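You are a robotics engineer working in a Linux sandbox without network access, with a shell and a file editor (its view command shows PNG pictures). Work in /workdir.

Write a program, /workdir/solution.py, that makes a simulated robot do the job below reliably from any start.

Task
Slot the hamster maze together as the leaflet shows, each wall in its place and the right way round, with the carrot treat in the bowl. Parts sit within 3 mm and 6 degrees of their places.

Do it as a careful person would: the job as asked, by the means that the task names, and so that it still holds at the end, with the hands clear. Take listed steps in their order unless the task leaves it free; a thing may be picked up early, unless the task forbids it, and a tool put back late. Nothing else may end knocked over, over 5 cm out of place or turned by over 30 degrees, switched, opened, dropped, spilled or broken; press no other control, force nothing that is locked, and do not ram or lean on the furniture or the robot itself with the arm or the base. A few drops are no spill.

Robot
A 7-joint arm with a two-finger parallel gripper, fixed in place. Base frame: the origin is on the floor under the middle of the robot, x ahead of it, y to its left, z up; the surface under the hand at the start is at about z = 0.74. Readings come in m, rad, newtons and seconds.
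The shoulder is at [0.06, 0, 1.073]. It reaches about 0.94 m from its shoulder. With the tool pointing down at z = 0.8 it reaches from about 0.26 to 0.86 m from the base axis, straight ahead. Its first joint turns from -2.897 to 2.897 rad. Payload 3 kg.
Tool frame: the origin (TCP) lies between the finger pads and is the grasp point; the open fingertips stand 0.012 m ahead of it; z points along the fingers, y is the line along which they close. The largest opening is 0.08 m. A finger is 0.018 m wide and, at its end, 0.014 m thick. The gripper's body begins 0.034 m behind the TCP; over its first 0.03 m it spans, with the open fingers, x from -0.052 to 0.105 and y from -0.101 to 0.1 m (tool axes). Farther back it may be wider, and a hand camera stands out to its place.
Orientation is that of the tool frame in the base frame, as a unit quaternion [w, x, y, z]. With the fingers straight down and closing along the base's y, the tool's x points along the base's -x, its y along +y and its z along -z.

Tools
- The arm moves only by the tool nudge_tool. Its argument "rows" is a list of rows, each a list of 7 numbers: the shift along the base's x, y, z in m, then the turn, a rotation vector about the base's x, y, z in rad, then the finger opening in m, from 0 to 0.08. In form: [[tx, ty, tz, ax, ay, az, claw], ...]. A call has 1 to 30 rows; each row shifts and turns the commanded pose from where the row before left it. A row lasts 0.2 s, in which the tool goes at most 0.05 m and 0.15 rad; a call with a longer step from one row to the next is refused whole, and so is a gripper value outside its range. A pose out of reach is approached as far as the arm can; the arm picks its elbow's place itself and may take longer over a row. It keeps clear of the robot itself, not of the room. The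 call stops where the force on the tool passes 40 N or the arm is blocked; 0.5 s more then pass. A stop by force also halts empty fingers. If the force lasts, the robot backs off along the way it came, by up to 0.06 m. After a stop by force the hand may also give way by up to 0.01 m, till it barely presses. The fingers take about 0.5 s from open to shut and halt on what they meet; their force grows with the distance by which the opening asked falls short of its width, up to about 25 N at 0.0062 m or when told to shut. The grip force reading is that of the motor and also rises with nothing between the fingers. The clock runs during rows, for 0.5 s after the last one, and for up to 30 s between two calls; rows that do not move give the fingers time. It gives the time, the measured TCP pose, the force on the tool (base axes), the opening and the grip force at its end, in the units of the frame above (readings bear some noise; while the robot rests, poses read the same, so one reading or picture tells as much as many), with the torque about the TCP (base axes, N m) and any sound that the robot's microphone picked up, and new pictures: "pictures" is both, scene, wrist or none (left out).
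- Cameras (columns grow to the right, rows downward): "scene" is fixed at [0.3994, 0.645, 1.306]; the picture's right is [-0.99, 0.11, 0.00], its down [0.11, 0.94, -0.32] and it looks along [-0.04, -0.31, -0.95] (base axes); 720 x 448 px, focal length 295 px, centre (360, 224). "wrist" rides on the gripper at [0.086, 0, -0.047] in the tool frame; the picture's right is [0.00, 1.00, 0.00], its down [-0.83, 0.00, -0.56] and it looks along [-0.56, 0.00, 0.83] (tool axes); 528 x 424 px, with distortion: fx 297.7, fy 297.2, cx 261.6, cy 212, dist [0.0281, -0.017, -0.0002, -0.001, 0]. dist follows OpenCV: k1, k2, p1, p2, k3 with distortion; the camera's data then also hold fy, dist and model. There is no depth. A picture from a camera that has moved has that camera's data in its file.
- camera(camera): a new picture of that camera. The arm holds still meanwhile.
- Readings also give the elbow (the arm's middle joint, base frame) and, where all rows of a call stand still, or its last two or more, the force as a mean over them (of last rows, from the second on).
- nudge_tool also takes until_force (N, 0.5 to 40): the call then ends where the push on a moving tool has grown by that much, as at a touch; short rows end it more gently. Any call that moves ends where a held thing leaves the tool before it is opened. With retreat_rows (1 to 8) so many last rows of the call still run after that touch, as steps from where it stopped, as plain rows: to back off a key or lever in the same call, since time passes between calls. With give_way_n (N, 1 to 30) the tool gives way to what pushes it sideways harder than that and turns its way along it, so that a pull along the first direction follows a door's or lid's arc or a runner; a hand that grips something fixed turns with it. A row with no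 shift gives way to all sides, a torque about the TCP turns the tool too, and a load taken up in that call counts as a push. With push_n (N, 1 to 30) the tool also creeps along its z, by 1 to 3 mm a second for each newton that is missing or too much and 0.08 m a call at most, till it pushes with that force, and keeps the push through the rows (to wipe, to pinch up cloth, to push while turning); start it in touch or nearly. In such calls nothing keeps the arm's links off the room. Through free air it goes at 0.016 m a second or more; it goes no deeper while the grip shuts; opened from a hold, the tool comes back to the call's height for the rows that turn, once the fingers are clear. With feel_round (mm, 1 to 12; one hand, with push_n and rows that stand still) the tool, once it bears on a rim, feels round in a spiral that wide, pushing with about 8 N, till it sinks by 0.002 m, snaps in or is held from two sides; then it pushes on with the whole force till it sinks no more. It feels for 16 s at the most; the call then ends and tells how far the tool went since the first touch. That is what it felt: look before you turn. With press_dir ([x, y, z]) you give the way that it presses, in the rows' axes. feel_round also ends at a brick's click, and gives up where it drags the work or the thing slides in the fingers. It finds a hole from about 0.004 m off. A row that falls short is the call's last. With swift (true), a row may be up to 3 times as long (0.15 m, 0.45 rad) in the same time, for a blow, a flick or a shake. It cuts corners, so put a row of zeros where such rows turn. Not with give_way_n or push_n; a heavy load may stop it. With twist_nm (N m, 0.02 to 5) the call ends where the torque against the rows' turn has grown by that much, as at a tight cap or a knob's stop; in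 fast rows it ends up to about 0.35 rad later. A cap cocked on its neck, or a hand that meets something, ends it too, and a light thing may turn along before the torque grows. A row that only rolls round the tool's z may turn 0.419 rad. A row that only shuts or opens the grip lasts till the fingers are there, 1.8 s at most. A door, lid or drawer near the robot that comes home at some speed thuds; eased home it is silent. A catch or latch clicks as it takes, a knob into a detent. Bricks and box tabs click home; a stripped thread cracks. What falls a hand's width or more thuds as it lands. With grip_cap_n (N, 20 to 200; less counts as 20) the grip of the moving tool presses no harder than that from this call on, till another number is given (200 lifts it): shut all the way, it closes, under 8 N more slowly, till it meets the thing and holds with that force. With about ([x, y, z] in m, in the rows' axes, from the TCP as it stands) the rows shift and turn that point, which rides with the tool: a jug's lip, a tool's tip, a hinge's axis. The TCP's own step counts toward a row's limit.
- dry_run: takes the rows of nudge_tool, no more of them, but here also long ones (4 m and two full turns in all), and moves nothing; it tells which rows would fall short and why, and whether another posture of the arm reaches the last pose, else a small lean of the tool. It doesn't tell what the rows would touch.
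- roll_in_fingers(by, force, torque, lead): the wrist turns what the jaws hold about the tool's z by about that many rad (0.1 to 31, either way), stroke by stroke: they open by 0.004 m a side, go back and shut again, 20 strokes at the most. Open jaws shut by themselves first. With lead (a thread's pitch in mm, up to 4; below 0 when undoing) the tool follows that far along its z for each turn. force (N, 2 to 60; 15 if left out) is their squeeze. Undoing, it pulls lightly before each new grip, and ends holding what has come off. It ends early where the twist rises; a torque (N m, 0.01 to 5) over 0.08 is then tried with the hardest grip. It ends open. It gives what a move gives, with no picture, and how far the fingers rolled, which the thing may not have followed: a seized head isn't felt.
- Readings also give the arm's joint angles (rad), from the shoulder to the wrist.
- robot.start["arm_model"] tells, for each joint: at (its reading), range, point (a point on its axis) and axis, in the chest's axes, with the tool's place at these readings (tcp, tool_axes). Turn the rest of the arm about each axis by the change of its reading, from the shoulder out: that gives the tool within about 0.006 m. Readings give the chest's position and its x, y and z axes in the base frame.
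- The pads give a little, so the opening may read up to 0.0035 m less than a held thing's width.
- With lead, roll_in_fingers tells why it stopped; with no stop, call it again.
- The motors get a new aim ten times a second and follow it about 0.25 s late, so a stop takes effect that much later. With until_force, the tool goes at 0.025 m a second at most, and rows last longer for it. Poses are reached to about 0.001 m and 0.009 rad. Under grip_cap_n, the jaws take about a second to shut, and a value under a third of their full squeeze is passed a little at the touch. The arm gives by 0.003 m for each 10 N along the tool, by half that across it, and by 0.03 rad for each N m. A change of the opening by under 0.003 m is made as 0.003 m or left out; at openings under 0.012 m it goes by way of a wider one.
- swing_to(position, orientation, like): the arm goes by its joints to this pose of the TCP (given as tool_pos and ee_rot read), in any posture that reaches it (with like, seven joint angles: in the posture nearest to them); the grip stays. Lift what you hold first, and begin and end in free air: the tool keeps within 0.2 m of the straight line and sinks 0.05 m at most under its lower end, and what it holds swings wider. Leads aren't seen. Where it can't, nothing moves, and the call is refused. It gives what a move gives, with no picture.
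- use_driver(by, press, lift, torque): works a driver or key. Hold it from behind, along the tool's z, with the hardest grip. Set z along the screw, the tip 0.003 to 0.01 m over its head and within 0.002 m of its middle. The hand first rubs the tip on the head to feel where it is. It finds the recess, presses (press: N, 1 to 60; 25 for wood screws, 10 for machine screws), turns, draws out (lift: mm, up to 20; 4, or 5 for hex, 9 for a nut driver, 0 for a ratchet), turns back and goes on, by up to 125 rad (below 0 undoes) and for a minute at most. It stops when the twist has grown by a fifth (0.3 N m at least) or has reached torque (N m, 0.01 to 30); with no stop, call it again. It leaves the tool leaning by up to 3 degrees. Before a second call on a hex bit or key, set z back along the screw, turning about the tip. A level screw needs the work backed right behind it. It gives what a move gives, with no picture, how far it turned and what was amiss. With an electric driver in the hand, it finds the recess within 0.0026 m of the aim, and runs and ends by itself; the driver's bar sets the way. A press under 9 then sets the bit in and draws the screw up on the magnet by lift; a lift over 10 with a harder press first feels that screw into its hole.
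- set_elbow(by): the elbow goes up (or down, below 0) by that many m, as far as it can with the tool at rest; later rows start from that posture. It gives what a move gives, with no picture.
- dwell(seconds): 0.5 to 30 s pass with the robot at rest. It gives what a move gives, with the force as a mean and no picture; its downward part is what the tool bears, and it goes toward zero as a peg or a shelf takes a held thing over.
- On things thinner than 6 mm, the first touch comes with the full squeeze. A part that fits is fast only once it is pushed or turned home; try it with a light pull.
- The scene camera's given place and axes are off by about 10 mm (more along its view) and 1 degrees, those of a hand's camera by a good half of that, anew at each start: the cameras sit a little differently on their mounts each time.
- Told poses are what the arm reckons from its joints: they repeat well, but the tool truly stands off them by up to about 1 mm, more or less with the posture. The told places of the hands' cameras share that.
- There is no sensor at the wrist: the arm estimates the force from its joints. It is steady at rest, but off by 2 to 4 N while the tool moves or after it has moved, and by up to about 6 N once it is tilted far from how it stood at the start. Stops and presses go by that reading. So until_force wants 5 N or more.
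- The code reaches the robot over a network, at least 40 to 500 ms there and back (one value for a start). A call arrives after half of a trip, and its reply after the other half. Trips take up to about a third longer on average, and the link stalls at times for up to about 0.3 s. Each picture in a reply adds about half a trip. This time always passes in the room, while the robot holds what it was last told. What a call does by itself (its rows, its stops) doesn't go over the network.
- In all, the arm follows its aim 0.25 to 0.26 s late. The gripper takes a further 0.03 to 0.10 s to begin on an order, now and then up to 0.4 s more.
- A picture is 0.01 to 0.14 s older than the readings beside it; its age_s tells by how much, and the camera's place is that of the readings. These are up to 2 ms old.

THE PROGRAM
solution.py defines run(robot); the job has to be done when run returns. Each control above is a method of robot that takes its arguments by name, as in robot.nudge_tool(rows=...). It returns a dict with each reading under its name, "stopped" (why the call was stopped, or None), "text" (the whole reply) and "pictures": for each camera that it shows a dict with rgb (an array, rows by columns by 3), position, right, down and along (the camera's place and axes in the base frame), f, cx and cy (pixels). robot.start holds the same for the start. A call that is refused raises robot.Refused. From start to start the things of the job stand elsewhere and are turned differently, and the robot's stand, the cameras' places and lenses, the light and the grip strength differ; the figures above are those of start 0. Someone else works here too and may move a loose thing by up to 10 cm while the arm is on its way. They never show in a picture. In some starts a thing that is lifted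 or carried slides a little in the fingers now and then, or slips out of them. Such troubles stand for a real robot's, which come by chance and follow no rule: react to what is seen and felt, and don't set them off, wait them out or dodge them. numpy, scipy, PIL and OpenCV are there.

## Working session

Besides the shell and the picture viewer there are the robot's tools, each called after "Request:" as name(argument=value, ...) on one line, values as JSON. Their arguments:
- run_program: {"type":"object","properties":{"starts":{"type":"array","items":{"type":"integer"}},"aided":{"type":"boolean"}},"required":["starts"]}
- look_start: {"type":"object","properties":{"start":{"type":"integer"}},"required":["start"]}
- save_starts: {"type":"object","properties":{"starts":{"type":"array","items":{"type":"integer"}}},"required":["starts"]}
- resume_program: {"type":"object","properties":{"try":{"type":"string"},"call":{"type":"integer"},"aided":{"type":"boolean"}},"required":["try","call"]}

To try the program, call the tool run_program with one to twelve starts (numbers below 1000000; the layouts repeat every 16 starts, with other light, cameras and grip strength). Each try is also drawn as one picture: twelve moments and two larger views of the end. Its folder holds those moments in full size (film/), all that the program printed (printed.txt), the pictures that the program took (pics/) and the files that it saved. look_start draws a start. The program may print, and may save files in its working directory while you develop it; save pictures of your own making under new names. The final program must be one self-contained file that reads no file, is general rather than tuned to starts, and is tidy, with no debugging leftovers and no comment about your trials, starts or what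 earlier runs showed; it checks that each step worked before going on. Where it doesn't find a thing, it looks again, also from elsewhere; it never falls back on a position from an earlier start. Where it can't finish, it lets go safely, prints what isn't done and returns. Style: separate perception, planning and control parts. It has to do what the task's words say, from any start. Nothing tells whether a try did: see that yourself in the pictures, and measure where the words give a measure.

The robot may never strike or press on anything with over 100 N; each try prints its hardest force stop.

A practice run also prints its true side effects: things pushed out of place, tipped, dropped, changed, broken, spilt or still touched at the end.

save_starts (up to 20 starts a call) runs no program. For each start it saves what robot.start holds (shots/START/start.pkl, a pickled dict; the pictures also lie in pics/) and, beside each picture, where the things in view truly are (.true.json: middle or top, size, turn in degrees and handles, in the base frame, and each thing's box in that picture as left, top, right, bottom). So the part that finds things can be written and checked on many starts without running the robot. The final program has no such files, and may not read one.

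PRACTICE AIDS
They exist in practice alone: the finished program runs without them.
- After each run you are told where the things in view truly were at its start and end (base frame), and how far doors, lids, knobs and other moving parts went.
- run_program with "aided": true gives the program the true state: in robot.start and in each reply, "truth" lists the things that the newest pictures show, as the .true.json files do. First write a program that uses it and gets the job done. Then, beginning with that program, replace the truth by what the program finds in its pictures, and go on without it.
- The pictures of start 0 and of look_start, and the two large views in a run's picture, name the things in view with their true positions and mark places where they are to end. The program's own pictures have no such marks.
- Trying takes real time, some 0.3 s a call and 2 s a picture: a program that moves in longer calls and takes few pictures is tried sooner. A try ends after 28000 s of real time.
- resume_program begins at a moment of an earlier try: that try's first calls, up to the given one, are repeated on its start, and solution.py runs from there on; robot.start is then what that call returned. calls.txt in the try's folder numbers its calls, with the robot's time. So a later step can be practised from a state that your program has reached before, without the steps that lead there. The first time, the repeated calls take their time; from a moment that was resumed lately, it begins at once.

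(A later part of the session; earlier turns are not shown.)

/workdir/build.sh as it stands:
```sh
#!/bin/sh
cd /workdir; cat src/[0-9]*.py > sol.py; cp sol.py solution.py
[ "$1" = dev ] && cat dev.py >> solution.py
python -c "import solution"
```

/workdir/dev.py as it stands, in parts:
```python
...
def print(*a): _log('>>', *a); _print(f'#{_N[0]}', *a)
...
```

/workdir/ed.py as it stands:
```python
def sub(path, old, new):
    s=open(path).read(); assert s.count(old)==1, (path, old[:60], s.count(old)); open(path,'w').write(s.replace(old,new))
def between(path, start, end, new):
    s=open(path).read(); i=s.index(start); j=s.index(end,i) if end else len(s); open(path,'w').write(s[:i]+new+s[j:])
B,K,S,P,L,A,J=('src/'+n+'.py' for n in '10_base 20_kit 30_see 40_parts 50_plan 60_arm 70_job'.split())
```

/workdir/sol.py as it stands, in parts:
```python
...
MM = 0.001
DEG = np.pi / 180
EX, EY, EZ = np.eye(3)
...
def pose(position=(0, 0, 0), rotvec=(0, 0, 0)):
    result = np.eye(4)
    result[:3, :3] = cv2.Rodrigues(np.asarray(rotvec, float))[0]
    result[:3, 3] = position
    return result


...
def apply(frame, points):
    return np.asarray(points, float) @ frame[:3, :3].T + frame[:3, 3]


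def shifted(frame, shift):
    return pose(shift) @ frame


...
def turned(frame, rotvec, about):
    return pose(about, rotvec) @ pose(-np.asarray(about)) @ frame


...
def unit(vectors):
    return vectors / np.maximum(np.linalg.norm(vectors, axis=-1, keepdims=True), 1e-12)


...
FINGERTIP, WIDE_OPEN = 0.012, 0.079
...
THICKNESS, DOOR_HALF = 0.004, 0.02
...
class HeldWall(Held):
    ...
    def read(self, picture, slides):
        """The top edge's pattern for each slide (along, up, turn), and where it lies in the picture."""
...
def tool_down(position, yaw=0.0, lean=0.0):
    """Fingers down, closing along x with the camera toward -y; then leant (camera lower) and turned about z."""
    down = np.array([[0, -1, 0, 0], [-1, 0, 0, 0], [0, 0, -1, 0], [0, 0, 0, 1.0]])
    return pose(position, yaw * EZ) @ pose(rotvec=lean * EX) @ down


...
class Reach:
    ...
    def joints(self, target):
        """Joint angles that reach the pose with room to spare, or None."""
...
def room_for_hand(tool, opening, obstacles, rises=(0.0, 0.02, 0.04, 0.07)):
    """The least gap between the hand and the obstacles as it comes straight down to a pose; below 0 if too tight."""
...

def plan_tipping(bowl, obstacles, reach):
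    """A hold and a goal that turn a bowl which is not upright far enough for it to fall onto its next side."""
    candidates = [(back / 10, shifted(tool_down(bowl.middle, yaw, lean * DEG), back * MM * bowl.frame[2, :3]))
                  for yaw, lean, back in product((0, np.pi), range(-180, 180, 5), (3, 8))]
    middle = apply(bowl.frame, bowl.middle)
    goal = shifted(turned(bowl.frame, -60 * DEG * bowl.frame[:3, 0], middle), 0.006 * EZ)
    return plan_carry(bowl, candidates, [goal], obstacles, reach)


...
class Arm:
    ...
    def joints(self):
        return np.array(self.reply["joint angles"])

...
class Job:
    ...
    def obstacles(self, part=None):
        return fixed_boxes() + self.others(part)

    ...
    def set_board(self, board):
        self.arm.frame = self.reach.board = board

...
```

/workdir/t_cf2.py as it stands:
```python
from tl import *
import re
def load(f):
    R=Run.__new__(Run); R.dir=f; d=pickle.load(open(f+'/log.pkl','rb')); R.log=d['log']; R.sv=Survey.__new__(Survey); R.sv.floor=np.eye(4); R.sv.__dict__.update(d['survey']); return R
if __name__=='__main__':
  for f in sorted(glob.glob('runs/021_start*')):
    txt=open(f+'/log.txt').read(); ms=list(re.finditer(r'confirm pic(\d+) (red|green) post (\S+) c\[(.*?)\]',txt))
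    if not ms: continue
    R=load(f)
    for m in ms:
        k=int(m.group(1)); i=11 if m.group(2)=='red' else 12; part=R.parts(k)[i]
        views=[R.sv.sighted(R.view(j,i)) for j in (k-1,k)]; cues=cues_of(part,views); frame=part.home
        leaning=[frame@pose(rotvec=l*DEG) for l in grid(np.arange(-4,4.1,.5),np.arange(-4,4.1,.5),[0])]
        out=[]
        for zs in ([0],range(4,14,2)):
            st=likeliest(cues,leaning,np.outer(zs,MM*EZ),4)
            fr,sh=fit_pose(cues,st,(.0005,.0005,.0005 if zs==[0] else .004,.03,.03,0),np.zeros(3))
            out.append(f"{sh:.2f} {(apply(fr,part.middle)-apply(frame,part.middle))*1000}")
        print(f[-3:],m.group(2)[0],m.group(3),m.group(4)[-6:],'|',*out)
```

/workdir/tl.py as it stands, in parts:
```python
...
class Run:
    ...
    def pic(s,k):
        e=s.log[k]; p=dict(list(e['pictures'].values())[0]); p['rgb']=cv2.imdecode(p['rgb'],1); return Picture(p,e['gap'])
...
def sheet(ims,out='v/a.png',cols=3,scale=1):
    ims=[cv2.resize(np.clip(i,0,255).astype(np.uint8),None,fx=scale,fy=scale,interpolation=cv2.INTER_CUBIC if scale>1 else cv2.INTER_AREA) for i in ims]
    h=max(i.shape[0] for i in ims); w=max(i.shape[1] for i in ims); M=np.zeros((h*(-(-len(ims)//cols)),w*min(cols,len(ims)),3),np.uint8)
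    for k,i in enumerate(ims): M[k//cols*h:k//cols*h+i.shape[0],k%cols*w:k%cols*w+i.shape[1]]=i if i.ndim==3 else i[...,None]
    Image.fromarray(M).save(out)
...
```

Request:
run_program(starts=[112,113,114,115,116,117,118,119,120,121,122,123])

```text
start 112: the program ran to its end; ended at 544 s after 310 calls; force stops 0; side effects: none; picture: runs/024_start112/film.png
truly, at the start (base frame, m): green long wall middle [0.317, 0.566, 0.79], turned -45.0 degrees; yellow long wall middle [0.388, 0.637, 0.79], turned -45.0 degrees; blue long wall middle [0.282, 0.531, 0.79], turned -45.0 degrees; brown long wall middle [0.353, 0.602, 0.79], turned -45.0 degrees; brown cross wall middle [0.698, 0.193, 0.784], turned -45.0 degrees; red cross wall middle [0.762, 0.129, 0.784], turned -45.0 degrees; white cross wall middle [0.666, 0.225, 0.784], turned -45.0 degrees; pink cross wall middle [0.73, 0.161, 0.784], turned -45.0 degrees; brown cross wall middle [0.793, 0.098, 0.784], turned -45.0 degrees; green marker post middle [0.192, 0.522, 0.809], turned -45.0 degrees; red marker post middle [0.235, 0.479, 0.809], turned -45.0 degrees; treat bowl middle [0.281, 0.344, 0.762], turned 171.0 degrees; carrot treat middle [0.507, 0.158, 0.756], turned -131.0 degrees; maze floor middle [0.524, 0.344, 0.757], turned -45.0 degrees; hamster maze work board middle [0.5, 0.349, 0.752], turned -45.0 degrees
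truly, at the end (base frame, m): green long wall middle [0.468, 0.289, 0.794], turned -45.0 degrees; yellow long wall middle [0.511, 0.331, 0.794], turned -45.0 degrees; blue long wall middle [0.553, 0.374, 0.794], turned -45.0 degrees; brown long wall middle [0.595, 0.416, 0.794], turned -45.0 degrees; brown cross wall middle [0.447, 0.438, 0.8], turned -45.0 degrees; red cross wall middle [0.49, 0.395, 0.8], turned -45.0 degrees; white cross wall middle [0.532, 0.353, 0.8], turned -45.0 degrees; pink cross wall middle [0.575, 0.31, 0.8], turned -45.0 degrees; brown cross wall middle [0.617, 0.268, 0.8], turned -45.0 degrees; green marker post middle [0.358, 0.356, 0.813], turned -122.0 degrees; red marker post middle [0.51, 0.204, 0.813], turned -124.0 degrees; treat bowl middle [0.553, 0.247, 0.766], turned 156.0 degrees; carrot treat middle [0.554, 0.246, 0.765], turned -135.0 degrees; maze floor middle [0.524, 0.344, 0.757], turned -45.0 degrees; hamster maze work board middle [0.5, 0.349, 0.752], turned -45.0 degrees; leaflet middle [0.764, 0.547, 0.873], turned -47.0 degrees
#310 The maze is complete.
calls [27, 25, 26, 17, 21, 22, 26, 21, 21, 21, 22, 22, 22] pics 107 real 771

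start 113: the program ran to its end; ended at 533 s after 299 calls; force stops 0; side effects: none; picture: runs/024_start113/film.png
truly, at the start (base frame, m): green long wall middle [0.388, 0.637, 0.79], turned -45.0 degrees; yellow long wall middle [0.459, 0.708, 0.79], turned -45.0 degrees; blue long wall middle [0.353, 0.602, 0.79], turned -45.0 degrees; brown long wall middle [0.424, 0.672, 0.79], turned -45.0 degrees; brown cross wall middle [0.769, 0.264, 0.784], turned -45.0 degrees; red cross wall middle [0.832, 0.2, 0.784], turned -45.0 degrees; white cross wall middle [0.737, 0.296, 0.784], turned -45.0 degrees; pink cross wall middle [0.8, 0.232, 0.784], turned -45.0 degrees; brown cross wall middle [0.864, 0.168, 0.784], turned -45.0 degrees; green marker post middle [0.263, 0.593, 0.809], turned -45.0 degrees; red marker post middle [0.305, 0.55, 0.809], turned -45.0 degrees; treat bowl middle [0.296, 0.435, 0.753], turned 35.0 degrees; carrot treat middle [0.61, 0.161, 0.756], turned 6.0 degrees; maze floor middle [0.595, 0.415, 0.757], turned -45.0 degrees; hamster maze work board middle [0.571, 0.419, 0.752], turned -45.0 degrees
truly, at the end (base frame, m): green long wall middle [0.539, 0.359, 0.794], turned -45.0 degrees; yellow long wall middle [0.581, 0.402, 0.794], turned -45.0 degrees; blue long wall middle [0.624, 0.444, 0.794], turned -45.0 degrees; brown long wall middle [0.666, 0.486, 0.794], turned -45.0 degrees; brown cross wall middle [0.518, 0.508, 0.8], turned -45.0 degrees; red cross wall middle [0.561, 0.465, 0.8], turned -45.0 degrees; white cross wall middle [0.603, 0.423, 0.8], turned -45.0 degrees; pink cross wall middle [0.645, 0.38, 0.8], turned -45.0 degrees; brown cross wall middle [0.688, 0.338, 0.8], turned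 -45.0 degrees; green marker post middle [0.428, 0.427, 0.813], turned -122.0 degrees; red marker post middle [0.581, 0.274, 0.813], turned -103.0 degrees; treat bowl middle [0.623, 0.316, 0.766], turned 20.0 degrees; carrot treat middle [0.625, 0.317, 0.765], turned 45.0 degrees; maze floor middle [0.595, 0.415, 0.757], turned -45.0 degrees; hamster maze work board middle [0.571, 0.419, 0.752], turned -45.0 degrees; leaflet middle [0.793, 0.677, 0.873], turned -38.0 degrees
#299 The maze is complete.
calls [28, 26, 24, 17, 18, 20, 25, 18, 22, 22, 18, 21, 24] pics 104 real 765

start 114: the program ran to its end; ended at 524 s after 326 calls; force stops 0; side effects: none; picture: runs/024_start114/film.png
truly, at the start (base frame, m): green long wall middle [0.575, 0.176, 0.79], turned -90.0 degrees; yellow long wall middle [0.675, 0.176, 0.79], turned -90.0 degrees; blue long wall middle [0.525, 0.176, 0.79], turned -90.0 degrees; brown long wall middle [0.625, 0.176, 0.79], turned -90.0 degrees; brown cross wall middle [0.58, -0.357, 0.784], turned -90.0 degrees; red cross wall middle [0.58, -0.447, 0.784], turned -90.0 degrees; white cross wall middle [0.58, -0.312, 0.784], turned -90.0 degrees; pink cross wall middle [0.58, -0.402, 0.784], turned -90.0 degrees; brown cross wall middle [0.58, -0.492, 0.784], turned -90.0 degrees; green marker post middle [0.455, 0.233, 0.809], turned -90.0 degrees; red marker post middle [0.455, 0.173, 0.809], turned -90.0 degrees; treat bowl middle [0.369, 0.029, 0.753], turned -140.0 degrees; carrot treat middle [0.403, -0.283, 0.756], turned -6.0 degrees
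truly, at the end (base frame, m): green long wall middle [0.486, -0.127, 0.794], turned -90.0 degrees; yellow long wall middle [0.546, -0.127, 0.794], turned -90.0 degrees; blue long wall middle [0.606, -0.127, 0.794], turned -90.0 degrees; brown long wall middle [0.666, -0.127, 0.794], turned -90.0 degrees; brown cross wall middle [0.576, -0.248, 0.8], turned -90.0 degrees; red cross wall middle [0.576, -0.068, 0.8], turned -90.0 degrees; white cross wall middle [0.576, -0.127, 0.8], turned -90.0 degrees; pink cross wall middle [0.576, -0.187, 0.8], turned -90.0 degrees; brown cross wall middle [0.576, -0.007, 0.8], turned -90.0 degrees; green marker post middle [0.455, -0.001, 0.814], turned -153.0 degrees; red marker post middle [0.455, -0.217, 0.813], turned -168.0 degrees; treat bowl middle [0.515, -0.216, 0.766], turned -140.0 degrees; carrot treat middle [0.516, -0.217, 0.765], turned 0.0 degrees; maze floor middle [0.564, -0.127, 0.757], turned -90.0 degrees; hamster maze work board middle [0.55, -0.107, 0.752], turned -90.0 degrees; leaflet middle [0.888, -0.159, 0.873], turned -100.0 degrees
#326 The maze is complete.
calls [29, 25, 35, 17, 21, 28, 22, 21, 21, 22, 21, 22, 25] pics 111 real 835

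start 115: the program ran to its end; ended at 592 s after 328 calls; force stops 0; side effects: none; picture: runs/024_start115/film.png
truly, at the start (base frame, m): green long wall middle [0.388, 0.566, 0.79], turned -45.0 degrees; yellow long wall middle [0.459, 0.637, 0.79], turned -45.0 degrees; blue long wall middle [0.353, 0.531, 0.79], turned -45.0 degrees; brown long wall middle [0.424, 0.602, 0.79], turned -45.0 degrees; brown cross wall middle [0.769, 0.193, 0.784], turned -45.0 degrees; red cross wall middle [0.832, 0.129, 0.784], turned -45.0 degrees; white cross wall middle [0.737, 0.225, 0.784], turned -45.0 degrees; pink cross wall middle [0.8, 0.161, 0.784], turned -45.0 degrees; brown cross wall middle [0.864, 0.098, 0.784], turned -45.0 degrees; green marker post middle [0.263, 0.522, 0.809], turned -45.0 degrees; red marker post middle [0.305, 0.479, 0.809], turned -45.0 degrees; treat bowl middle [0.311, 0.359, 0.758], turned -20.0 degrees; carrot treat middle [0.624, 0.034, 0.747], turned -176.0 degrees
truly, at the end (base frame, m): green long wall middle [0.539, 0.289, 0.794], turned -45.0 degrees; yellow long wall middle [0.582, 0.331, 0.794], turned -45.0 degrees; blue long wall middle [0.624, 0.373, 0.794], turned -45.0 degrees; brown long wall middle [0.667, 0.416, 0.794], turned -45.0 degrees; brown cross wall middle [0.688, 0.267, 0.8], turned -45.0 degrees; red cross wall middle [0.56, 0.395, 0.8], turned -45.0 degrees; white cross wall middle [0.603, 0.352, 0.8], turned -45.0 degrees; pink cross wall middle [0.646, 0.31, 0.8], turned -45.0 degrees; brown cross wall middle [0.518, 0.437, 0.8], turned -45.0 degrees; green marker post middle [0.428, 0.356, 0.813], turned -123.0 degrees; red marker post middle [0.581, 0.204, 0.813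], turned -101.0 degrees; treat bowl middle [0.624, 0.246, 0.766], turned 27.0 degrees; carrot treat middle [0.623, 0.246, 0.765], turned 143.0 degrees; maze floor middle [0.595, 0.344, 0.757], turned -45.0 degrees; hamster maze work board middle [0.571, 0.349, 0.752], turned -45.0 degrees; leaflet middle [0.786, 0.563, 0.873], turned -45.0 degrees
#328 The maze is complete.
calls [24, 25, 25, 20, 20, 21, 25, 21, 18, 23, 22, 46, 22] pics 115 real 837

start 116: the program ran to its end; ended at 668 s after 370 calls; force stops 0; side effects: none; picture: runs/024_start116/film.png
truly, at the start (base frame, m): green long wall middle [0.459, 0.496, 0.79], turned -45.0 degrees; yellow long wall middle [0.53, 0.566, 0.79], turned -45.0 degrees; blue long wall middle [0.424, 0.46, 0.79], turned -45.0 degrees; brown long wall middle [0.494, 0.531, 0.79], turned -45.0 degrees; brown cross wall middle [0.839, 0.122, 0.784], turned -45.0 degrees; red cross wall middle [0.903, 0.059, 0.784], turned -45.0 degrees; white cross wall middle [0.808, 0.154, 0.784], turned -45.0 degrees; pink cross wall middle [0.871, 0.091, 0.784], turned -45.0 degrees; brown cross wall middle [0.935, 0.027, 0.784], turned -45.0 degrees; green marker post middle [0.334, 0.451, 0.809], turned -45.0 degrees; red marker post middle [0.376, 0.409, 0.809], turned -45.0 degrees; treat bowl middle [0.453, 0.305, 0.762], turned -140.0 degrees; carrot treat middle [0.733, 0.112, 0.756], turned -51.0 degrees; hamster maze work board middle [0.641, 0.278, 0.752], turned -45.0 degrees; maze floor middle [0.665, 0.274, 0.757], turned -45.0 degrees
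truly, at the end (base frame, m): green long wall middle [0.61, 0.218, 0.794], turned -45.0 degrees; yellow long wall middle [0.652, 0.261, 0.794], turned -45.0 degrees; blue long wall middle [0.695, 0.303, 0.794], turned -45.0 degrees; brown long wall middle [0.737, 0.345, 0.794], turned -45.0 degrees; brown cross wall middle [0.588, 0.367, 0.8], turned -45.0 degrees; red cross wall middle [0.631, 0.324, 0.8], turned -45.0 degrees; white cross wall middle [0.673, 0.282, 0.8], turned -45.0 degrees; pink cross wall middle [0.716, 0.24, 0.8], turned -45.0 degrees; brown cross wall middle [0.758, 0.197, 0.8], turned -45.0 degrees; green marker post middle [0.499, 0.286, 0.813], turned -103.0 degrees; red marker post middle [0.652, 0.133, 0.813], turned -102.0 degrees; treat bowl middle [0.694, 0.175, 0.766], turned -78.0 degrees; carrot treat middle [0.695, 0.175, 0.765], turned -38.0 degrees; maze floor middle [0.665, 0.274, 0.757], turned -45.0 degrees; hamster maze work board middle [0.641, 0.278, 0.752], turned -45.0 degrees; leaflet middle [0.888, 0.497, 0.873], turned -40.0 degrees
#370 The maze is complete.
calls [29, 25, 31, 21, 20, 21, 25, 47, 22, 48, 21, 22, 22] pics 128 real 1010

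start 117: the program ran to its end; ended at 506 s after 323 calls; force stops 0; side effects: none; picture: runs/024_start117/film.png
truly, at the start (base frame, m): green long wall middle [0.424, 0.531, 0.79], turned -45.0 degrees; yellow long wall middle [0.494, 0.602, 0.79], turned -45.0 degrees; blue long wall middle [0.388, 0.496, 0.79], turned -45.0 degrees; brown long wall middle [0.459, 0.566, 0.79], turned -45.0 degrees; brown cross wall middle [0.804, 0.158, 0.784], turned -45.0 degrees; red cross wall middle [0.868, 0.094, 0.784], turned -45.0 degrees; white cross wall middle [0.772, 0.189, 0.784], turned -45.0 degrees; pink cross wall middle [0.836, 0.126, 0.784], turned -45.0 degrees; brown cross wall middle [0.899, 0.062, 0.784], turned -45.0 degrees; green marker post middle [0.298, 0.486, 0.809], turned -45.0 degrees; red marker post middle [0.341, 0.444, 0.809], turned -45.0 degrees; treat bowl middle [0.326, 0.337, 0.757], turned 36.0 degrees; carrot treat middle [0.639, 0.058, 0.756], turned -175.0 degrees
truly, at the end (base frame, m): green long wall middle [0.575, 0.253, 0.794], turned -45.0 degrees; yellow long wall middle [0.617, 0.295, 0.794], turned -45.0 degrees; blue long wall middle [0.659, 0.338, 0.794], turned -45.0 degrees; brown long wall middle [0.701, 0.381, 0.794], turned -45.0 degrees; brown cross wall middle [0.722, 0.232, 0.8], turned -45.0 degrees; red cross wall middle [0.595, 0.359, 0.8], turned -45.0 degrees; white cross wall middle [0.638, 0.317, 0.8], turned -45.0 degrees; pink cross wall middle [0.681, 0.274, 0.8], turned -45.0 degrees; brown cross wall middle [0.553, 0.402, 0.8], turned -45.0 degrees; green marker post middle [0.464, 0.321, 0.813], turned -102.0 degrees; red marker post middle [0.616, 0.168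, 0.813], turned -103.0 degrees; treat bowl middle [0.659, 0.21, 0.766], turned 93.0 degrees; carrot treat middle [0.659, 0.211, 0.765], turned -135.0 degrees; maze floor middle [0.63, 0.309, 0.757], turned -45.0 degrees; hamster maze work board middle [0.606, 0.313, 0.752], turned -45.0 degrees; leaflet middle [0.867, 0.498, 0.873], turned -51.0 degrees
#323 The maze is complete.
calls [29, 25, 26, 33, 20, 20, 25, 21, 22, 21, 21, 22, 22] pics 113 real 786

start 118: the program ran to its end; ended at 588 s after 387 calls; force stops 0; side effects: none; picture: runs/024_start118/film.png
truly, at the start (base frame, m): green long wall middle [0.424, 0.531, 0.79], turned -45.0 degrees; yellow long wall middle [0.494, 0.602, 0.79], turned -45.0 degrees; blue long wall middle [0.388, 0.496, 0.79], turned -45.0 degrees; brown long wall middle [0.459, 0.566, 0.79], turned -45.0 degrees; brown cross wall middle [0.804, 0.158, 0.784], turned -45.0 degrees; red cross wall middle [0.868, 0.094, 0.784], turned -45.0 degrees; white cross wall middle [0.772, 0.19, 0.784], turned -45.0 degrees; pink cross wall middle [0.836, 0.126, 0.784], turned -45.0 degrees; brown cross wall middle [0.899, 0.062, 0.784], turned -45.0 degrees; green marker post middle [0.298, 0.486, 0.809], turned -45.0 degrees; red marker post middle [0.341, 0.444, 0.809], turned -45.0 degrees; treat bowl middle [0.317, 0.345, 0.757], turned 131.0 degrees; carrot treat middle [0.622, 0.081, 0.756], turned 142.0 degrees; hamster maze work board middle [0.606, 0.313, 0.752], turned -45.0 degrees; maze floor middle [0.63, 0.309, 0.757], turned -45.0 degrees
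truly, at the end (base frame, m): green long wall middle [0.576, 0.253, 0.794], turned -45.0 degrees; yellow long wall middle [0.618, 0.295, 0.794], turned -45.0 degrees; blue long wall middle [0.661, 0.337, 0.794], turned -45.0 degrees; brown long wall middle [0.704, 0.379, 0.794], turned -45.0 degrees; brown cross wall middle [0.556, 0.401, 0.8], turned -45.0 degrees; red cross wall middle [0.598, 0.359, 0.8], turned -45.0 degrees; white cross wall middle [0.64, 0.316, 0.8], turned -45.0 degrees; pink cross wall middle [0.682, 0.273, 0.8], turned -45.0 degrees; brown cross wall middle [0.724, 0.231, 0.8], turned -45.0 degrees; green marker post middle [0.465, 0.321, 0.813], turned -103.0 degrees; red marker post middle [0.617, 0.168, 0.813], turned -103.0 degrees; treat bowl middle [0.659, 0.21, 0.766], turned 162.0 degrees; carrot treat middle [0.661, 0.211, 0.765], turned 134.0 degrees; maze floor middle [0.631, 0.308, 0.757], turned -45.0 degrees; hamster maze work board middle [0.606, 0.313, 0.752], turned -45.0 degrees; leaflet middle [0.834, 0.507, 0.873], turned -48.0 degrees
#387 The maze is complete.
calls [30, 26, 27, 17, 21, 52, 30, 39, 36, 21, 26, 22, 24] pics 134 real 1054

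start 119: the program ran to its end; ended at 499 s after 306 calls; force stops 0; side effects: none; picture: runs/024_start119/film.png
truly, at the start (base frame, m): green long wall middle [0.388, 0.566, 0.79], turned -45.0 degrees; yellow long wall middle [0.459, 0.637, 0.79], turned -45.0 degrees; blue long wall middle [0.353, 0.531, 0.79], turned -45.0 degrees; brown long wall middle [0.424, 0.602, 0.79], turned -45.0 degrees; brown cross wall middle [0.769, 0.193, 0.784], turned -45.0 degrees; red cross wall middle [0.832, 0.129, 0.784], turned -45.0 degrees; white cross wall middle [0.737, 0.225, 0.784], turned -45.0 degrees; pink cross wall middle [0.8, 0.161, 0.784], turned -45.0 degrees; brown cross wall middle [0.864, 0.098, 0.784], turned -45.0 degrees; green marker post middle [0.263, 0.522, 0.809], turned -45.0 degrees; red marker post middle [0.305, 0.479, 0.809], turned -45.0 degrees; treat bowl middle [0.35, 0.445, 0.762], turned 90.0 degrees; carrot treat middle [0.618, 0.075, 0.756], turned -4.0 degrees
truly, at the end (base frame, m): green long wall middle [0.539, 0.289, 0.794], turned -45.0 degrees; yellow long wall middle [0.581, 0.331, 0.794], turned -45.0 degrees; blue long wall middle [0.624, 0.374, 0.794], turned -45.0 degrees; brown long wall middle [0.666, 0.416, 0.794], turned -45.0 degrees; brown cross wall middle [0.518, 0.437, 0.8], turned -45.0 degrees; red cross wall middle [0.56, 0.395, 0.8], turned -45.0 degrees; white cross wall middle [0.603, 0.352, 0.8], turned -45.0 degrees; pink cross wall middle [0.645, 0.31, 0.8], turned -45.0 degrees; brown cross wall middle [0.687, 0.267, 0.8], turned -45.0 degrees; green marker post middle [0.428, 0.356, 0.813], turned -107.0 degrees; red marker post middle [0.581, 0.204, 0.813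], turned -103.0 degrees; treat bowl middle [0.623, 0.246, 0.766], turned 30.0 degrees; carrot treat middle [0.624, 0.247, 0.765], turned -48.0 degrees; maze floor middle [0.595, 0.344, 0.757], turned -45.0 degrees; hamster maze work board middle [0.571, 0.349, 0.752], turned -45.0 degrees; leaflet middle [0.807, 0.573, 0.873], turned -41.0 degrees
#306 The maze is complete.
calls [28, 25, 24, 21, 21, 20, 26, 21, 22, 21, 21, 21, 19] pics 107 real 730

start 120: the program ran to its end; ended at 583 s after 339 calls; force stops 0; side effects: none; picture: runs/024_start120/film.png
truly, at the start (base frame, m): green long wall middle [0.424, 0.531, 0.79], turned -45.0 degrees; yellow long wall middle [0.494, 0.602, 0.79], turned -45.0 degrees; blue long wall middle [0.388, 0.496, 0.79], turned -45.0 degrees; brown long wall middle [0.459, 0.566, 0.79], turned -45.0 degrees; brown cross wall middle [0.804, 0.158, 0.784], turned -45.0 degrees; red cross wall middle [0.868, 0.094, 0.784], turned -45.0 degrees; white cross wall middle [0.772, 0.189, 0.784], turned -45.0 degrees; pink cross wall middle [0.836, 0.126, 0.784], turned -45.0 degrees; brown cross wall middle [0.899, 0.062, 0.784], turned -45.0 degrees; green marker post middle [0.298, 0.486, 0.809], turned -45.0 degrees; red marker post middle [0.341, 0.444, 0.809], turned -45.0 degrees; treat bowl middle [0.346, 0.383, 0.762], turned 90.0 degrees; carrot treat middle [0.607, 0.127, 0.756], turned -9.0 degrees
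truly, at the end (base frame, m): green long wall middle [0.575, 0.253, 0.794], turned -45.0 degrees; yellow long wall middle [0.617, 0.296, 0.794], turned -45.0 degrees; blue long wall middle [0.659, 0.338, 0.794], turned -45.0 degrees; brown long wall middle [0.702, 0.38, 0.794], turned -45.0 degrees; brown cross wall middle [0.553, 0.402, 0.8], turned -45.0 degrees; red cross wall middle [0.596, 0.36, 0.8], turned -45.0 degrees; white cross wall middle [0.638, 0.317, 0.8], turned -45.0 degrees; pink cross wall middle [0.68, 0.274, 0.8], turned -45.0 degrees; brown cross wall middle [0.724, 0.232, 0.8], turned -45.0 degrees; green marker post middle [0.464, 0.321, 0.813], turned -101.0 degrees; red marker post middle [0.617, 0.169, 0.813], turned -102.0 degrees; treat bowl middle [0.659, 0.212, 0.766], turned 135.0 degrees; carrot treat middle [0.659, 0.212, 0.765], turned -61.0 degrees; maze floor middle [0.63, 0.309, 0.757], turned -45.0 degrees; hamster maze work board middle [0.606, 0.313, 0.752], turned -45.0 degrees; leaflet middle [0.852, 0.479, 0.873], turned -49.0 degrees
#125 green long wall: it slid in the fingers
#339 The maze is complete.
calls [29, 25, 24, 23, 50, 20, 25, 21, 21, 21, 22, 19, 23] pics 118 real 888

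start 121: the program ran to its end; ended at 429 s after 267 calls; force stops 0; side effects: none; picture: runs/024_start121/film.png
truly, at the start (base frame, m): green long wall middle [0.317, 0.566, 0.79], turned -45.0 degrees; yellow long wall middle [0.388, 0.637, 0.79], turned -45.0 degrees; blue long wall middle [0.282, 0.531, 0.79], turned -45.0 degrees; brown long wall middle [0.353, 0.602, 0.79], turned -45.0 degrees; brown cross wall middle [0.698, 0.193, 0.784], turned -45.0 degrees; red cross wall middle [0.762, 0.129, 0.784], turned -45.0 degrees; white cross wall middle [0.666, 0.225, 0.784], turned -45.0 degrees; pink cross wall middle [0.73, 0.161, 0.784], turned -45.0 degrees; brown cross wall middle [0.793, 0.098, 0.784], turned -45.0 degrees; green marker post middle [0.192, 0.522, 0.809], turned -45.0 degrees; red marker post middle [0.235, 0.479, 0.809], turned -45.0 degrees; treat bowl middle [0.286, 0.403, 0.762], turned -90.0 degrees; carrot treat middle [0.572, 0.018, 0.747], turned -101.0 degrees
truly, at the end (base frame, m): green long wall middle [0.469, 0.289, 0.794], turned -45.0 degrees; yellow long wall middle [0.512, 0.332, 0.794], turned -45.0 degrees; blue long wall middle [0.554, 0.374, 0.794], turned -45.0 degrees; brown long wall middle [0.596, 0.416, 0.794], turned -45.0 degrees; brown cross wall middle [0.448, 0.437, 0.8], turned -45.0 degrees; red cross wall middle [0.49, 0.395, 0.8], turned -45.0 degrees; white cross wall middle [0.533, 0.353, 0.8], turned -45.0 degrees; pink cross wall middle [0.73, 0.161, 0.784], turned -45.0 degrees; brown cross wall middle [0.676, 0.232, 0.765], turned 28.0 degrees; green marker post middle [0.192, 0.522, 0.809], turned -45.0 degrees; red marker post middle [0.235, 0.479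, 0.809], turned -45.0 degrees; treat bowl middle [0.553, 0.246, 0.766], turned -91.0 degrees; carrot treat middle [0.554, 0.246, 0.765], turned -143.0 degrees; maze floor middle [0.524, 0.344, 0.757], turned -45.0 degrees; hamster maze work board middle [0.5, 0.349, 0.752], turned -45.0 degrees; leaflet middle [0.733, 0.601, 0.873], turned -33.0 degrees
#237 brown cross wall: it slipped out of the fingers
#248 brown cross wall: the brown cross wall can't be reached
#263 brown cross wall: the brown cross wall was not found
#267 Not in place: brown cross wall, pink cross wall, red post, green post.
calls [28, 25, 25, 20, 28, 20, 22, 22, 23, 36] pics 92 real 632

start 122: the program ran to its end; ended at 618 s after 356 calls; force stops 0; side effects: none; picture: runs/024_start122/film.png
truly, at the start (base frame, m): green long wall middle [0.353, 0.531, 0.79], turned -45.0 degrees; yellow long wall middle [0.424, 0.602, 0.79], turned -45.0 degrees; blue long wall middle [0.317, 0.496, 0.79], turned -45.0 degrees; brown long wall middle [0.388, 0.566, 0.79], turned -45.0 degrees; brown cross wall middle [0.733, 0.158, 0.784], turned -45.0 degrees; red cross wall middle [0.797, 0.094, 0.784], turned -45.0 degrees; white cross wall middle [0.701, 0.189, 0.784], turned -45.0 degrees; pink cross wall middle [0.765, 0.126, 0.784], turned -45.0 degrees; brown cross wall middle [0.829, 0.062, 0.784], turned -45.0 degrees; green marker post middle [0.228, 0.486, 0.809], turned -45.0 degrees; red marker post middle [0.27, 0.444, 0.809], turned -45.0 degrees; treat bowl middle [0.335, 0.339, 0.762], turned -148.0 degrees; carrot treat middle [0.53, 0.091, 0.756], turned -59.0 degrees
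truly, at the end (base frame, m): green long wall middle [0.503, 0.253, 0.794], turned -45.0 degrees; yellow long wall middle [0.546, 0.296, 0.794], turned -45.0 degrees; blue long wall middle [0.588, 0.338, 0.794], turned -45.0 degrees; brown long wall middle [0.631, 0.381, 0.794], turned -45.0 degrees; brown cross wall middle [0.652, 0.232, 0.8], turned -45.0 degrees; red cross wall middle [0.524, 0.36, 0.8], turned -45.0 degrees; white cross wall middle [0.567, 0.317, 0.8], turned -45.0 degrees; pink cross wall middle [0.61, 0.275, 0.8], turned -45.0 degrees; brown cross wall middle [0.482, 0.402, 0.8], turned -45.0 degrees; green marker post middle [0.393, 0.321, 0.813], turned -123.0 degrees; red marker post middle [0.546, 0.168, 0.813], turned -102.0 degrees; treat bowl middle [0.589, 0.21, 0.766], turned -164.0 degrees; carrot treat middle [0.588, 0.211, 0.765], turned -45.0 degrees; maze floor middle [0.559, 0.309, 0.757], turned -45.0 degrees; hamster maze work board middle [0.535, 0.313, 0.752], turned -45.0 degrees; leaflet middle [0.793, 0.509, 0.873], turned -35.0 degrees
#121 green long wall: it slipped out of the fingers
#224 brown cross wall: it slid in the fingers
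#356 The maze is complete.
calls [30, 25, 24, 20, 37, 18, 25, 21, 53, 21, 22, 22, 22] pics 122 real 879

start 123: the program ran to its end; ended at 270 s after 148 calls; force stops 0; side effects: none; picture: runs/024_start123/film.png
truly, at the start (base frame, m): green long wall middle [0.317, 0.566, 0.79], turned -45.0 degrees; yellow long wall middle [0.388, 0.637, 0.79], turned -45.0 degrees; blue long wall middle [0.282, 0.531, 0.79], turned -45.0 degrees; brown long wall middle [0.353, 0.602, 0.79], turned -45.0 degrees; brown cross wall middle [0.698, 0.193, 0.784], turned -45.0 degrees; red cross wall middle [0.762, 0.129, 0.784], turned -45.0 degrees; white cross wall middle [0.666, 0.225, 0.784], turned -45.0 degrees; pink cross wall middle [0.73, 0.161, 0.784], turned -45.0 degrees; brown cross wall middle [0.793, 0.098, 0.784], turned -45.0 degrees; green marker post middle [0.192, 0.522, 0.809], turned -45.0 degrees; red marker post middle [0.235, 0.479, 0.809], turned -45.0 degrees; treat bowl middle [0.256, 0.433, 0.762], turned -34.0 degrees; carrot treat middle [0.477, 0.153, 0.756], turned -30.0 degrees; maze floor middle [0.524, 0.344, 0.757], turned -45.0 degrees
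truly, at the end (base frame, m): green long wall middle [0.339, 0.604, 0.765], turned -45.0 degrees; yellow long wall middle [0.388, 0.637, 0.79], turned -45.0 degrees; blue long wall middle [0.553, 0.373, 0.794], turned -45.0 degrees; brown long wall middle [0.595, 0.416, 0.794], turned -45.0 degrees; brown cross wall middle [0.698, 0.193, 0.784], turned -45.0 degrees; red cross wall middle [0.762, 0.129, 0.784], turned -45.0 degrees; white cross wall middle [0.666, 0.225, 0.784], turned -45.0 degrees; pink cross wall middle [0.73, 0.161, 0.784], turned -45.0 degrees; brown cross wall middle [0.793, 0.098, 0.784], turned -45.0 degrees; green marker post middle [0.192, 0.522, 0.809], turned -45.0 degrees; red marker post middle [0.235, 0.479, 0.809], turned -45.0 degrees; treat bowl middle [0.553, 0.247, 0.766], turned -113.0 degrees; carrot treat middle [0.553, 0.246, 0.765], turned -45.0 degrees; maze floor middle [0.524, 0.344, 0.757], turned -45.0 degrees; hamster maze work board middle [0.5, 0.349, 0.752], turned -45.0 degrees; leaflet middle [0.767, 0.503, 0.873], turned -40.0 degrees
#127 green long wall: it slipped out of the fingers
#139 green long wall: the green long wall can't be reached
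#145 green long wall: a place to look from is out of reach
#148 Not in place: green long wall, yellow long wall, white cross wall, red cross wall, brown cross wall, brown cross wall, pink cross wall, red post, green post.
calls [29, 23, 31, 22, 27] pics 51 real 368
```

```bash
cd /workdir && for s in 121 122 123; do echo "--- $s"; grep -B5 -A22 "slipped out" runs/024_start$s/log.txt | grep -v "^   #.*nudge.*[0-9] $" | cut -c1-200; grep -B3 "slipped out" runs/024_start$s/log.txt | head -3| cut -c1-150; done; cat > t_x.py <<'EOF'
from t_cf2 import *
ims=[]
for s in (121,123):
    R=load(f'runs/024_start{s}'); txt=open(R.dir+'/log.txt').read(); k=int(re.search(r'found pic(\d+) .*\n(?:.*\n){0,3}.*can.t be reached',txt).group(1))
    ims+=[R.pic(j).rgb for j in (k-2,k-1,k)]
sheet(ims,cols=3,scale=.9)
EOF
python t_x.py
```

```text
--- 121
   #237 nudge t370 at[159.5  11.6 174.5] off[39.5  0.9  5. ] [ 0.1 -0.3  0. ] F[-0.5  1.2  0.3] gap 0.0 q3 0.64 row 12: the held thing left the tool; the com heard: thud
>> brown cross wall: it slipped out of the fingers
   #241 set_e t375 at[215.  -68.  300.8] off[-1.2 -0.   0.2] [0.  0.1 0.1] F[ 0.8  1.6 -0.2] gap 20.0 q3 0.72  out of reach, approached as far as the arm can: row 1
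 overview pics 82 83
 search pic83 c[175.9  23.7  16.9] yaw -90.6 roll -71.9 pitch -0.7
 locate pic85 0.61 c[186.6  28.2   2.9] yaw 89.5 roll -91.8 pitch -0.3
 found pic85 c[186.6  28.2   2.9] yaw 89.5 roll -91.8 pitch -0.3 
>> brown cross wall: the brown cross wall can't be reached
   #252 set_e t396 at[215.3 -68.1 300.2] off[-0.9 -0.2 -0.4] [-0.2  0.   0.1] F[ 0.8  0.8 -1.4] gap 40.0 q3 0.36  out of reach, approached as far as the arm can: row 1
 overview pics 86 87
 search pic87 c[227.4 371.4  17.3] yaw 85.5 roll 149.6 pitch 8.4
 locate pic89 0.20 c[224.3 380.7   6.9] yaw 82.4 roll 124.4 pitch 9.2
   #234 nudge t366 at[364.8  15.5  33.4] off[-0.2 -0.3 -0.6] [-0.1  0.1  0. ] F[1.3 1.4 1.3] gap 4.0 q3 0.45 
   #236 nudge t367 at[365.   15.5  48.1] off[-0.  -0.3 -0.9] [-0.1  0.1  0. ] F[ 1.2  1.6 -1.9] gap 4.0 q3 0.46 
   #237 nudge t370 at[159.5  11.6 174.5] off[39.5  0.9  5. ] [ 0.1 -0.3  0. ] F[-0.5  1.2  0.3] gap 0.0 q3 0.64 row 12: the held thing left the tool; 
--- 122
   #121 nudge t205 at[-251.5   -3.5  140.8] off[-251.1   75.5   28.9] [-0.1  0.1 -0.2] F[-1.   2.   1.2] gap 0.0 q3 0.67 row 6: the held thing left the tool; the comm
>> green long wall: it slipped out of the fingers
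 overview pics 44 45
   #129 set_e t219 at[-303.1   -3.6  187.4] off[-0.1  0.6  0.2] [ 0.1  0.2 -0. ] F[-1.1  3.2  0.5] gap 19.9 q3 0.51  out of reach, approached as far as the arm can: row 1
 overview pics 47 48
 in slot pic48 0.46 [-306.1   11.   -16. ]
 found pic48 c[-306.1   11.    25. ] yaw 0.0 roll 0.0 pitch -0.0 
 take c[-306.1   11.    25. ] yaw 0.0 roll 0.0 pitch -0.0 hold [ 0.  0. 62.] lean -0 
   #136 set_e t232 at[-306.2   11.9   87.7] off[-0.1  0.9 -0.3] [-0.1 -0.2  0.2] F[-1.5  1.2  1.8] gap 24.1 q3 0.44  out of reach, approached as far as the arm can: row 1
  pic50 measure 0.97 True slid [0. 0. 0.] [0. 0. 0.]
  sight c[ -0.1 -79.1  91.1] yaw 0.1 roll -0.1 pitch 0.1 
   #118 nudge t202 at[-303.6   11.7   46. ] off[-0.5  0.7 -0. ] [-0.2 -0.1 -0.1] F[-0.1  1.4  1.8] gap 3.9 q3 0.54 
   #120 nudge t204 at[-303.7   11.5   60.7] off[-0.7  0.5 -0.3] [-0.2  0.  -0.2] F[-0.4  2.7  1. ] gap 3.9 q3 0.56 
   #121 nudge t205 at[-251.5   -3.5  140.8] off[-251.1   75.5   28.9] [-0.1  0.1 -0.2] F[-1.   2.   1.2] gap 0.0 q3 0.67 row 6: the held thing left th
--- 123
   #127 nudge t224 at[-296.6    8.8  143. ] off[-296.6   87.8   30.7] [-0.2 -0.   0. ] F[1.1 1.  0.8] gap 0.0 q3 0.70 row 5: the held thing left the tool; the comm
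>> green long wall: it slipped out of the fingers
 overview pics 45 46
 search pic46 c[-310.6   51.3    5.8] yaw 0.3 roll -87.0 pitch -0.1
   #135 set_e t243 at[-355.5  -15.5  184.4] off[-0.3  0.1  0.1] [-0.1  0.2  0.1] F[0.1 1.  0.4] gap 20.1 q3 0.58  out of reach, approached as far as the arm can: row 1
   #138 set_e t247 at[-231.2   56.6  184. ] off[-0.9  0.2 -0.3] [-0.2  0.1 -0.2] F[ 0.6 -1.1  0.7] gap 20.1 q3 0.36  out of reach, approached as far as the arm can: row 1
 locate pic48 0.71 c[-314.4   53.1    0.3] yaw -0.4 roll -90.4 pitch -0.0
 found pic48 c[-314.4   53.1    0.3] yaw -0.4 roll -90.4 pitch -0.0 
>> green long wall: the green long wall can't be reached
 overview pics 49 50
 search pic50 c[-615.9  923.6   -2.4] yaw -15.3 roll -75.5 pitch -1.8
>> green long wall: a place to look from is out of reach
   #124 nudge t220 at[-303.    11.4   46.6] off[0.  0.4 0.6] [-0.2  0.3  0. ] F[0.3 0.3 0.2] gap 4.1 q3 0.58 
   #126 nudge t222 at[-303.1   10.9   62.2] off[-0.1 -0.1  1.2] [-0.2  0.3  0. ] F[-0.1  0.1 -0.9] gap 4.1 q3 0.60 
   #127 nudge t224 at[-296.6    8.8  143. ] off[-296.6   87.8   30.7] [-0.2 -0.   0. ] F[1.1 1.  0.8] gap 0.0 q3 0.70 row 5: the held thing left the t
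```

View /workdir/v/a.png

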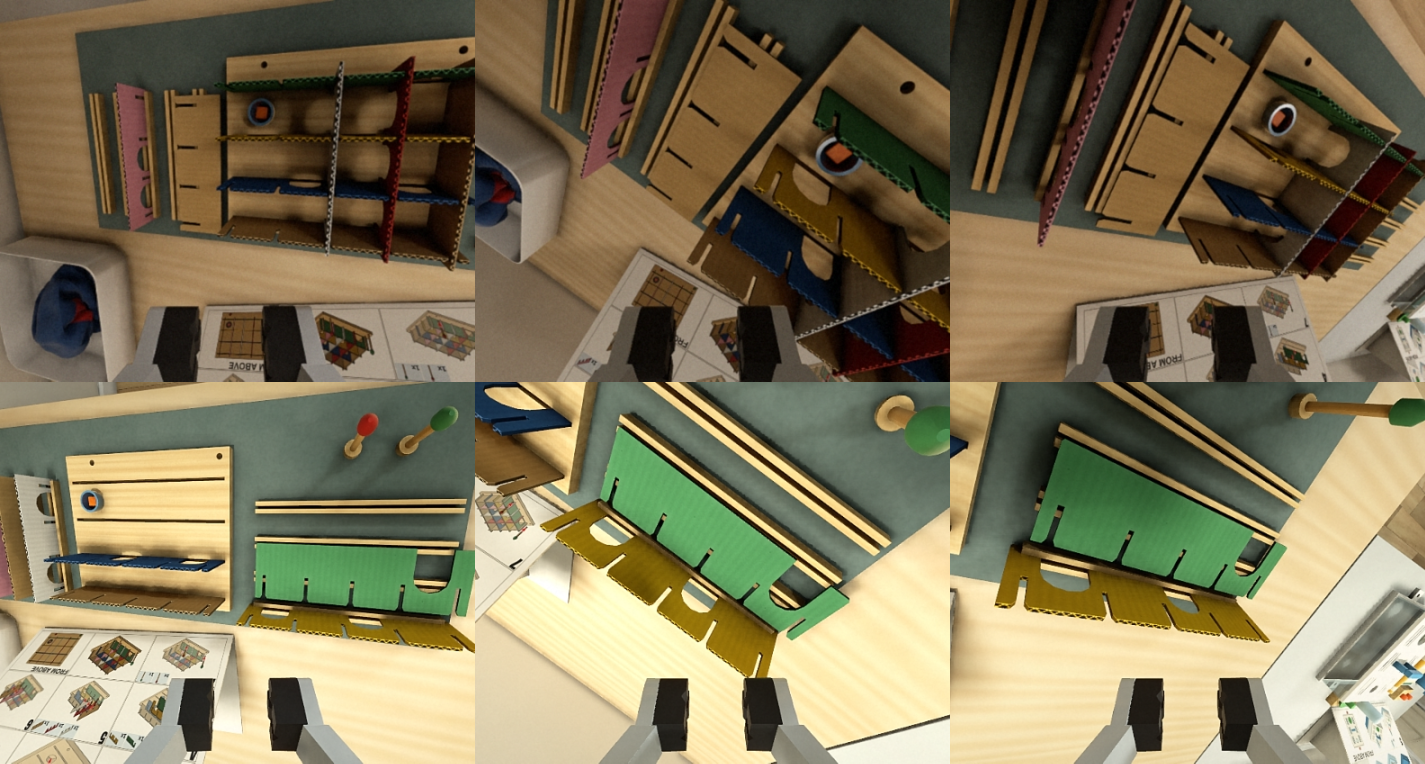

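```bash
cd /workdir && cp -r src old/src_ctx7a && cat > e.py <<'EOF'
from ed import *
sub(L, '''def plan_tipping(bowl''', '''def face_hold(x, z, angle, yaw):
    """The tool on a wall's faces at a point of it, turned by an angle from above toward its +x end."""
    return pose((x, 0, z), angle * EY) @ tool_down(np.zeros(3), yaw)


def plan_prying(wall, obstacles, reach):
    """How to raise an edge of a lying wall on the lower finger of the open tool, until the jaws can shut on its faces.

    The finger slopes by `ramp` at first and by `slope` at last, and `catch` of it gets under the edge.
    Returns the tool's poses and the hold that results, or None.
    """
    def way(share, slope):
        raised = max(slope - lying - np.arcsin(0.5 * WIDE_OPEN / span), 0)
        contact = apply(turned(np.eye(4), share * raised * axis, edge + span * inward), edge)
        tool = turned(flat, (ramp + share * (slope - ramp) - lying) * axis, edge)
        return shifted(tool, contact - edge + (0.004 + 0.008 * share) * ahead)

    def feasible(tool, rises=(0.0,)):
        return room_for_hand(tool, WIDE_OPEN, obstacles, rises) >= 0 and reach.joints(tool) is not None

    shape, up = wall.shape, wall.frame[:3, 1] * np.sign(wall.frame[2, 1])
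    edges = [(abs(x) / 0.1, x, shape.height, 0.0, shape.height) for x in shape.bays]
    edges += [(1 + abs(z) / 20, side * shape.half, shape.height / 2 + z * MM, side * 90 * DEG, 2 * shape.half)
              for side, z in product((-1, 1), range(-21, 22, 7))]
    candidates = product(edges, (90 * DEG, -90 * DEG), np.array([0, 15, -15, 30, -30]) * DEG,
                         np.array([55, 62, 70]) * DEG, np.array([20, 15, 11, 8, 6, 4]) * MM)
    for (_, x, z, angle, span), yaw, lean, ramp, catch in sorted(
            candidates, key=lambda c: c[0][0] + abs(c[2]) / (15 * DEG) + c[3] / (10 * DEG) + 0.016 / c[4]):
        hold = face_hold(x, z, angle + lean, yaw) @ pose((catch - FINGERTIP) * EZ)
        inward = (wall.frame @ face_hold(x, z, angle, yaw))[:3, 2]
        edge, axis = apply(wall.frame, (x, 0, z)) - up * THICKNESS / 2, np.cross(up, inward)
        lying, ahead = np.arcsin(-inward[2]), unit(inward * (1, 1, 0))
        flat = shifted(wall.frame @ hold, up * (WIDE_OPEN - THICKNESS) / 2)
        beside = shifted(way(0, ramp), -(0.009 + catch * np.cos(ramp)) * ahead)
        if lying < ramp and feasible(way(0, ramp)) and feasible(beside, (0.0, 0.02, 0.04, 0.07)):
            for slope in np.arange(20 * DEG, ramp + 6 * DEG, 10 * DEG):
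                tools = [way(share, slope) for share in np.linspace(0, 1, 7)]
                if slope > lying and all(map(feasible, tools[::-1])) and feasible(shifted(tools[-1], 0.12 * EZ)):
                    return [beside] + tools, hold
    return None


def plan_tipping(bowl''')
EOF
python e.py && ./build.sh && cat > t_pry.py <<'EOF'
from t_cf2 import *
class Rb: pass
def job_at(name, call):
    d=pickle.load(open(f'runs/{name}/log.pkl','rb')); rb=Rb(); rb.start=pickle.load(open(f'shots/{int(name.split("start")[1].split("_")[0])%16}/start.pkl','rb')); rb.start.update(d['start'])
    J=Job(rb); J.set_board(d['survey']['board']); J.survey=Rb(); J.survey.floor=np.eye(4)
    for p,(f,rest,done) in zip(J.parts,d['state'][call]['frames']):
        p.frame,p.rest=f,rest
        if done: J.done.append(p)
    return J
def show(w,r):
    if r is None: return 'NONE'
    tools,hold=r
    return f"hold{hold[:3,3]*1000} ang {np.arctan2(-hold[0,2],-hold[2,2])/DEG:.0f} from vertical {np.arccos(-tools[0][2,2])/DEG:.0f}>{np.arccos(-tools[-1][2,2])/DEG:.0f} at{tools[0][:3,3]*1000}>{tools[-1][:3,3]*1000}"
if __name__=='__main__':
  for name,call in (('024_start121',248),('024_start123',139)):
    J=job_at(name,call); w=next(p for p in J.parts if p not in J.done); t=time.time()
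    print(w.name,show(w,plan_prying(w,J.obstacles(w),J.reach)),round(time.time()-t,1))
EOF
python t_pry.py; ls shots | tr '\n' ' '
```

```text
brown cross wall hold[-107.    0.   14.] ang -90 from vertical 28>40 at[206.23 -50.7   23.  ]>[202.49  10.56 160.02] 1.7
green long wall hold[-134.    0.   41.] ang -90 from vertical 35>50 at[-426.96   54.     21.72]>[-371.7    54.5   168.14] 0.2
0 1 10 1003 1012 11 12 13 14 15 16 17 18 19 2 20 21 22 29 3 36 4 5 50001 50004 52 6 7 8 9 
```

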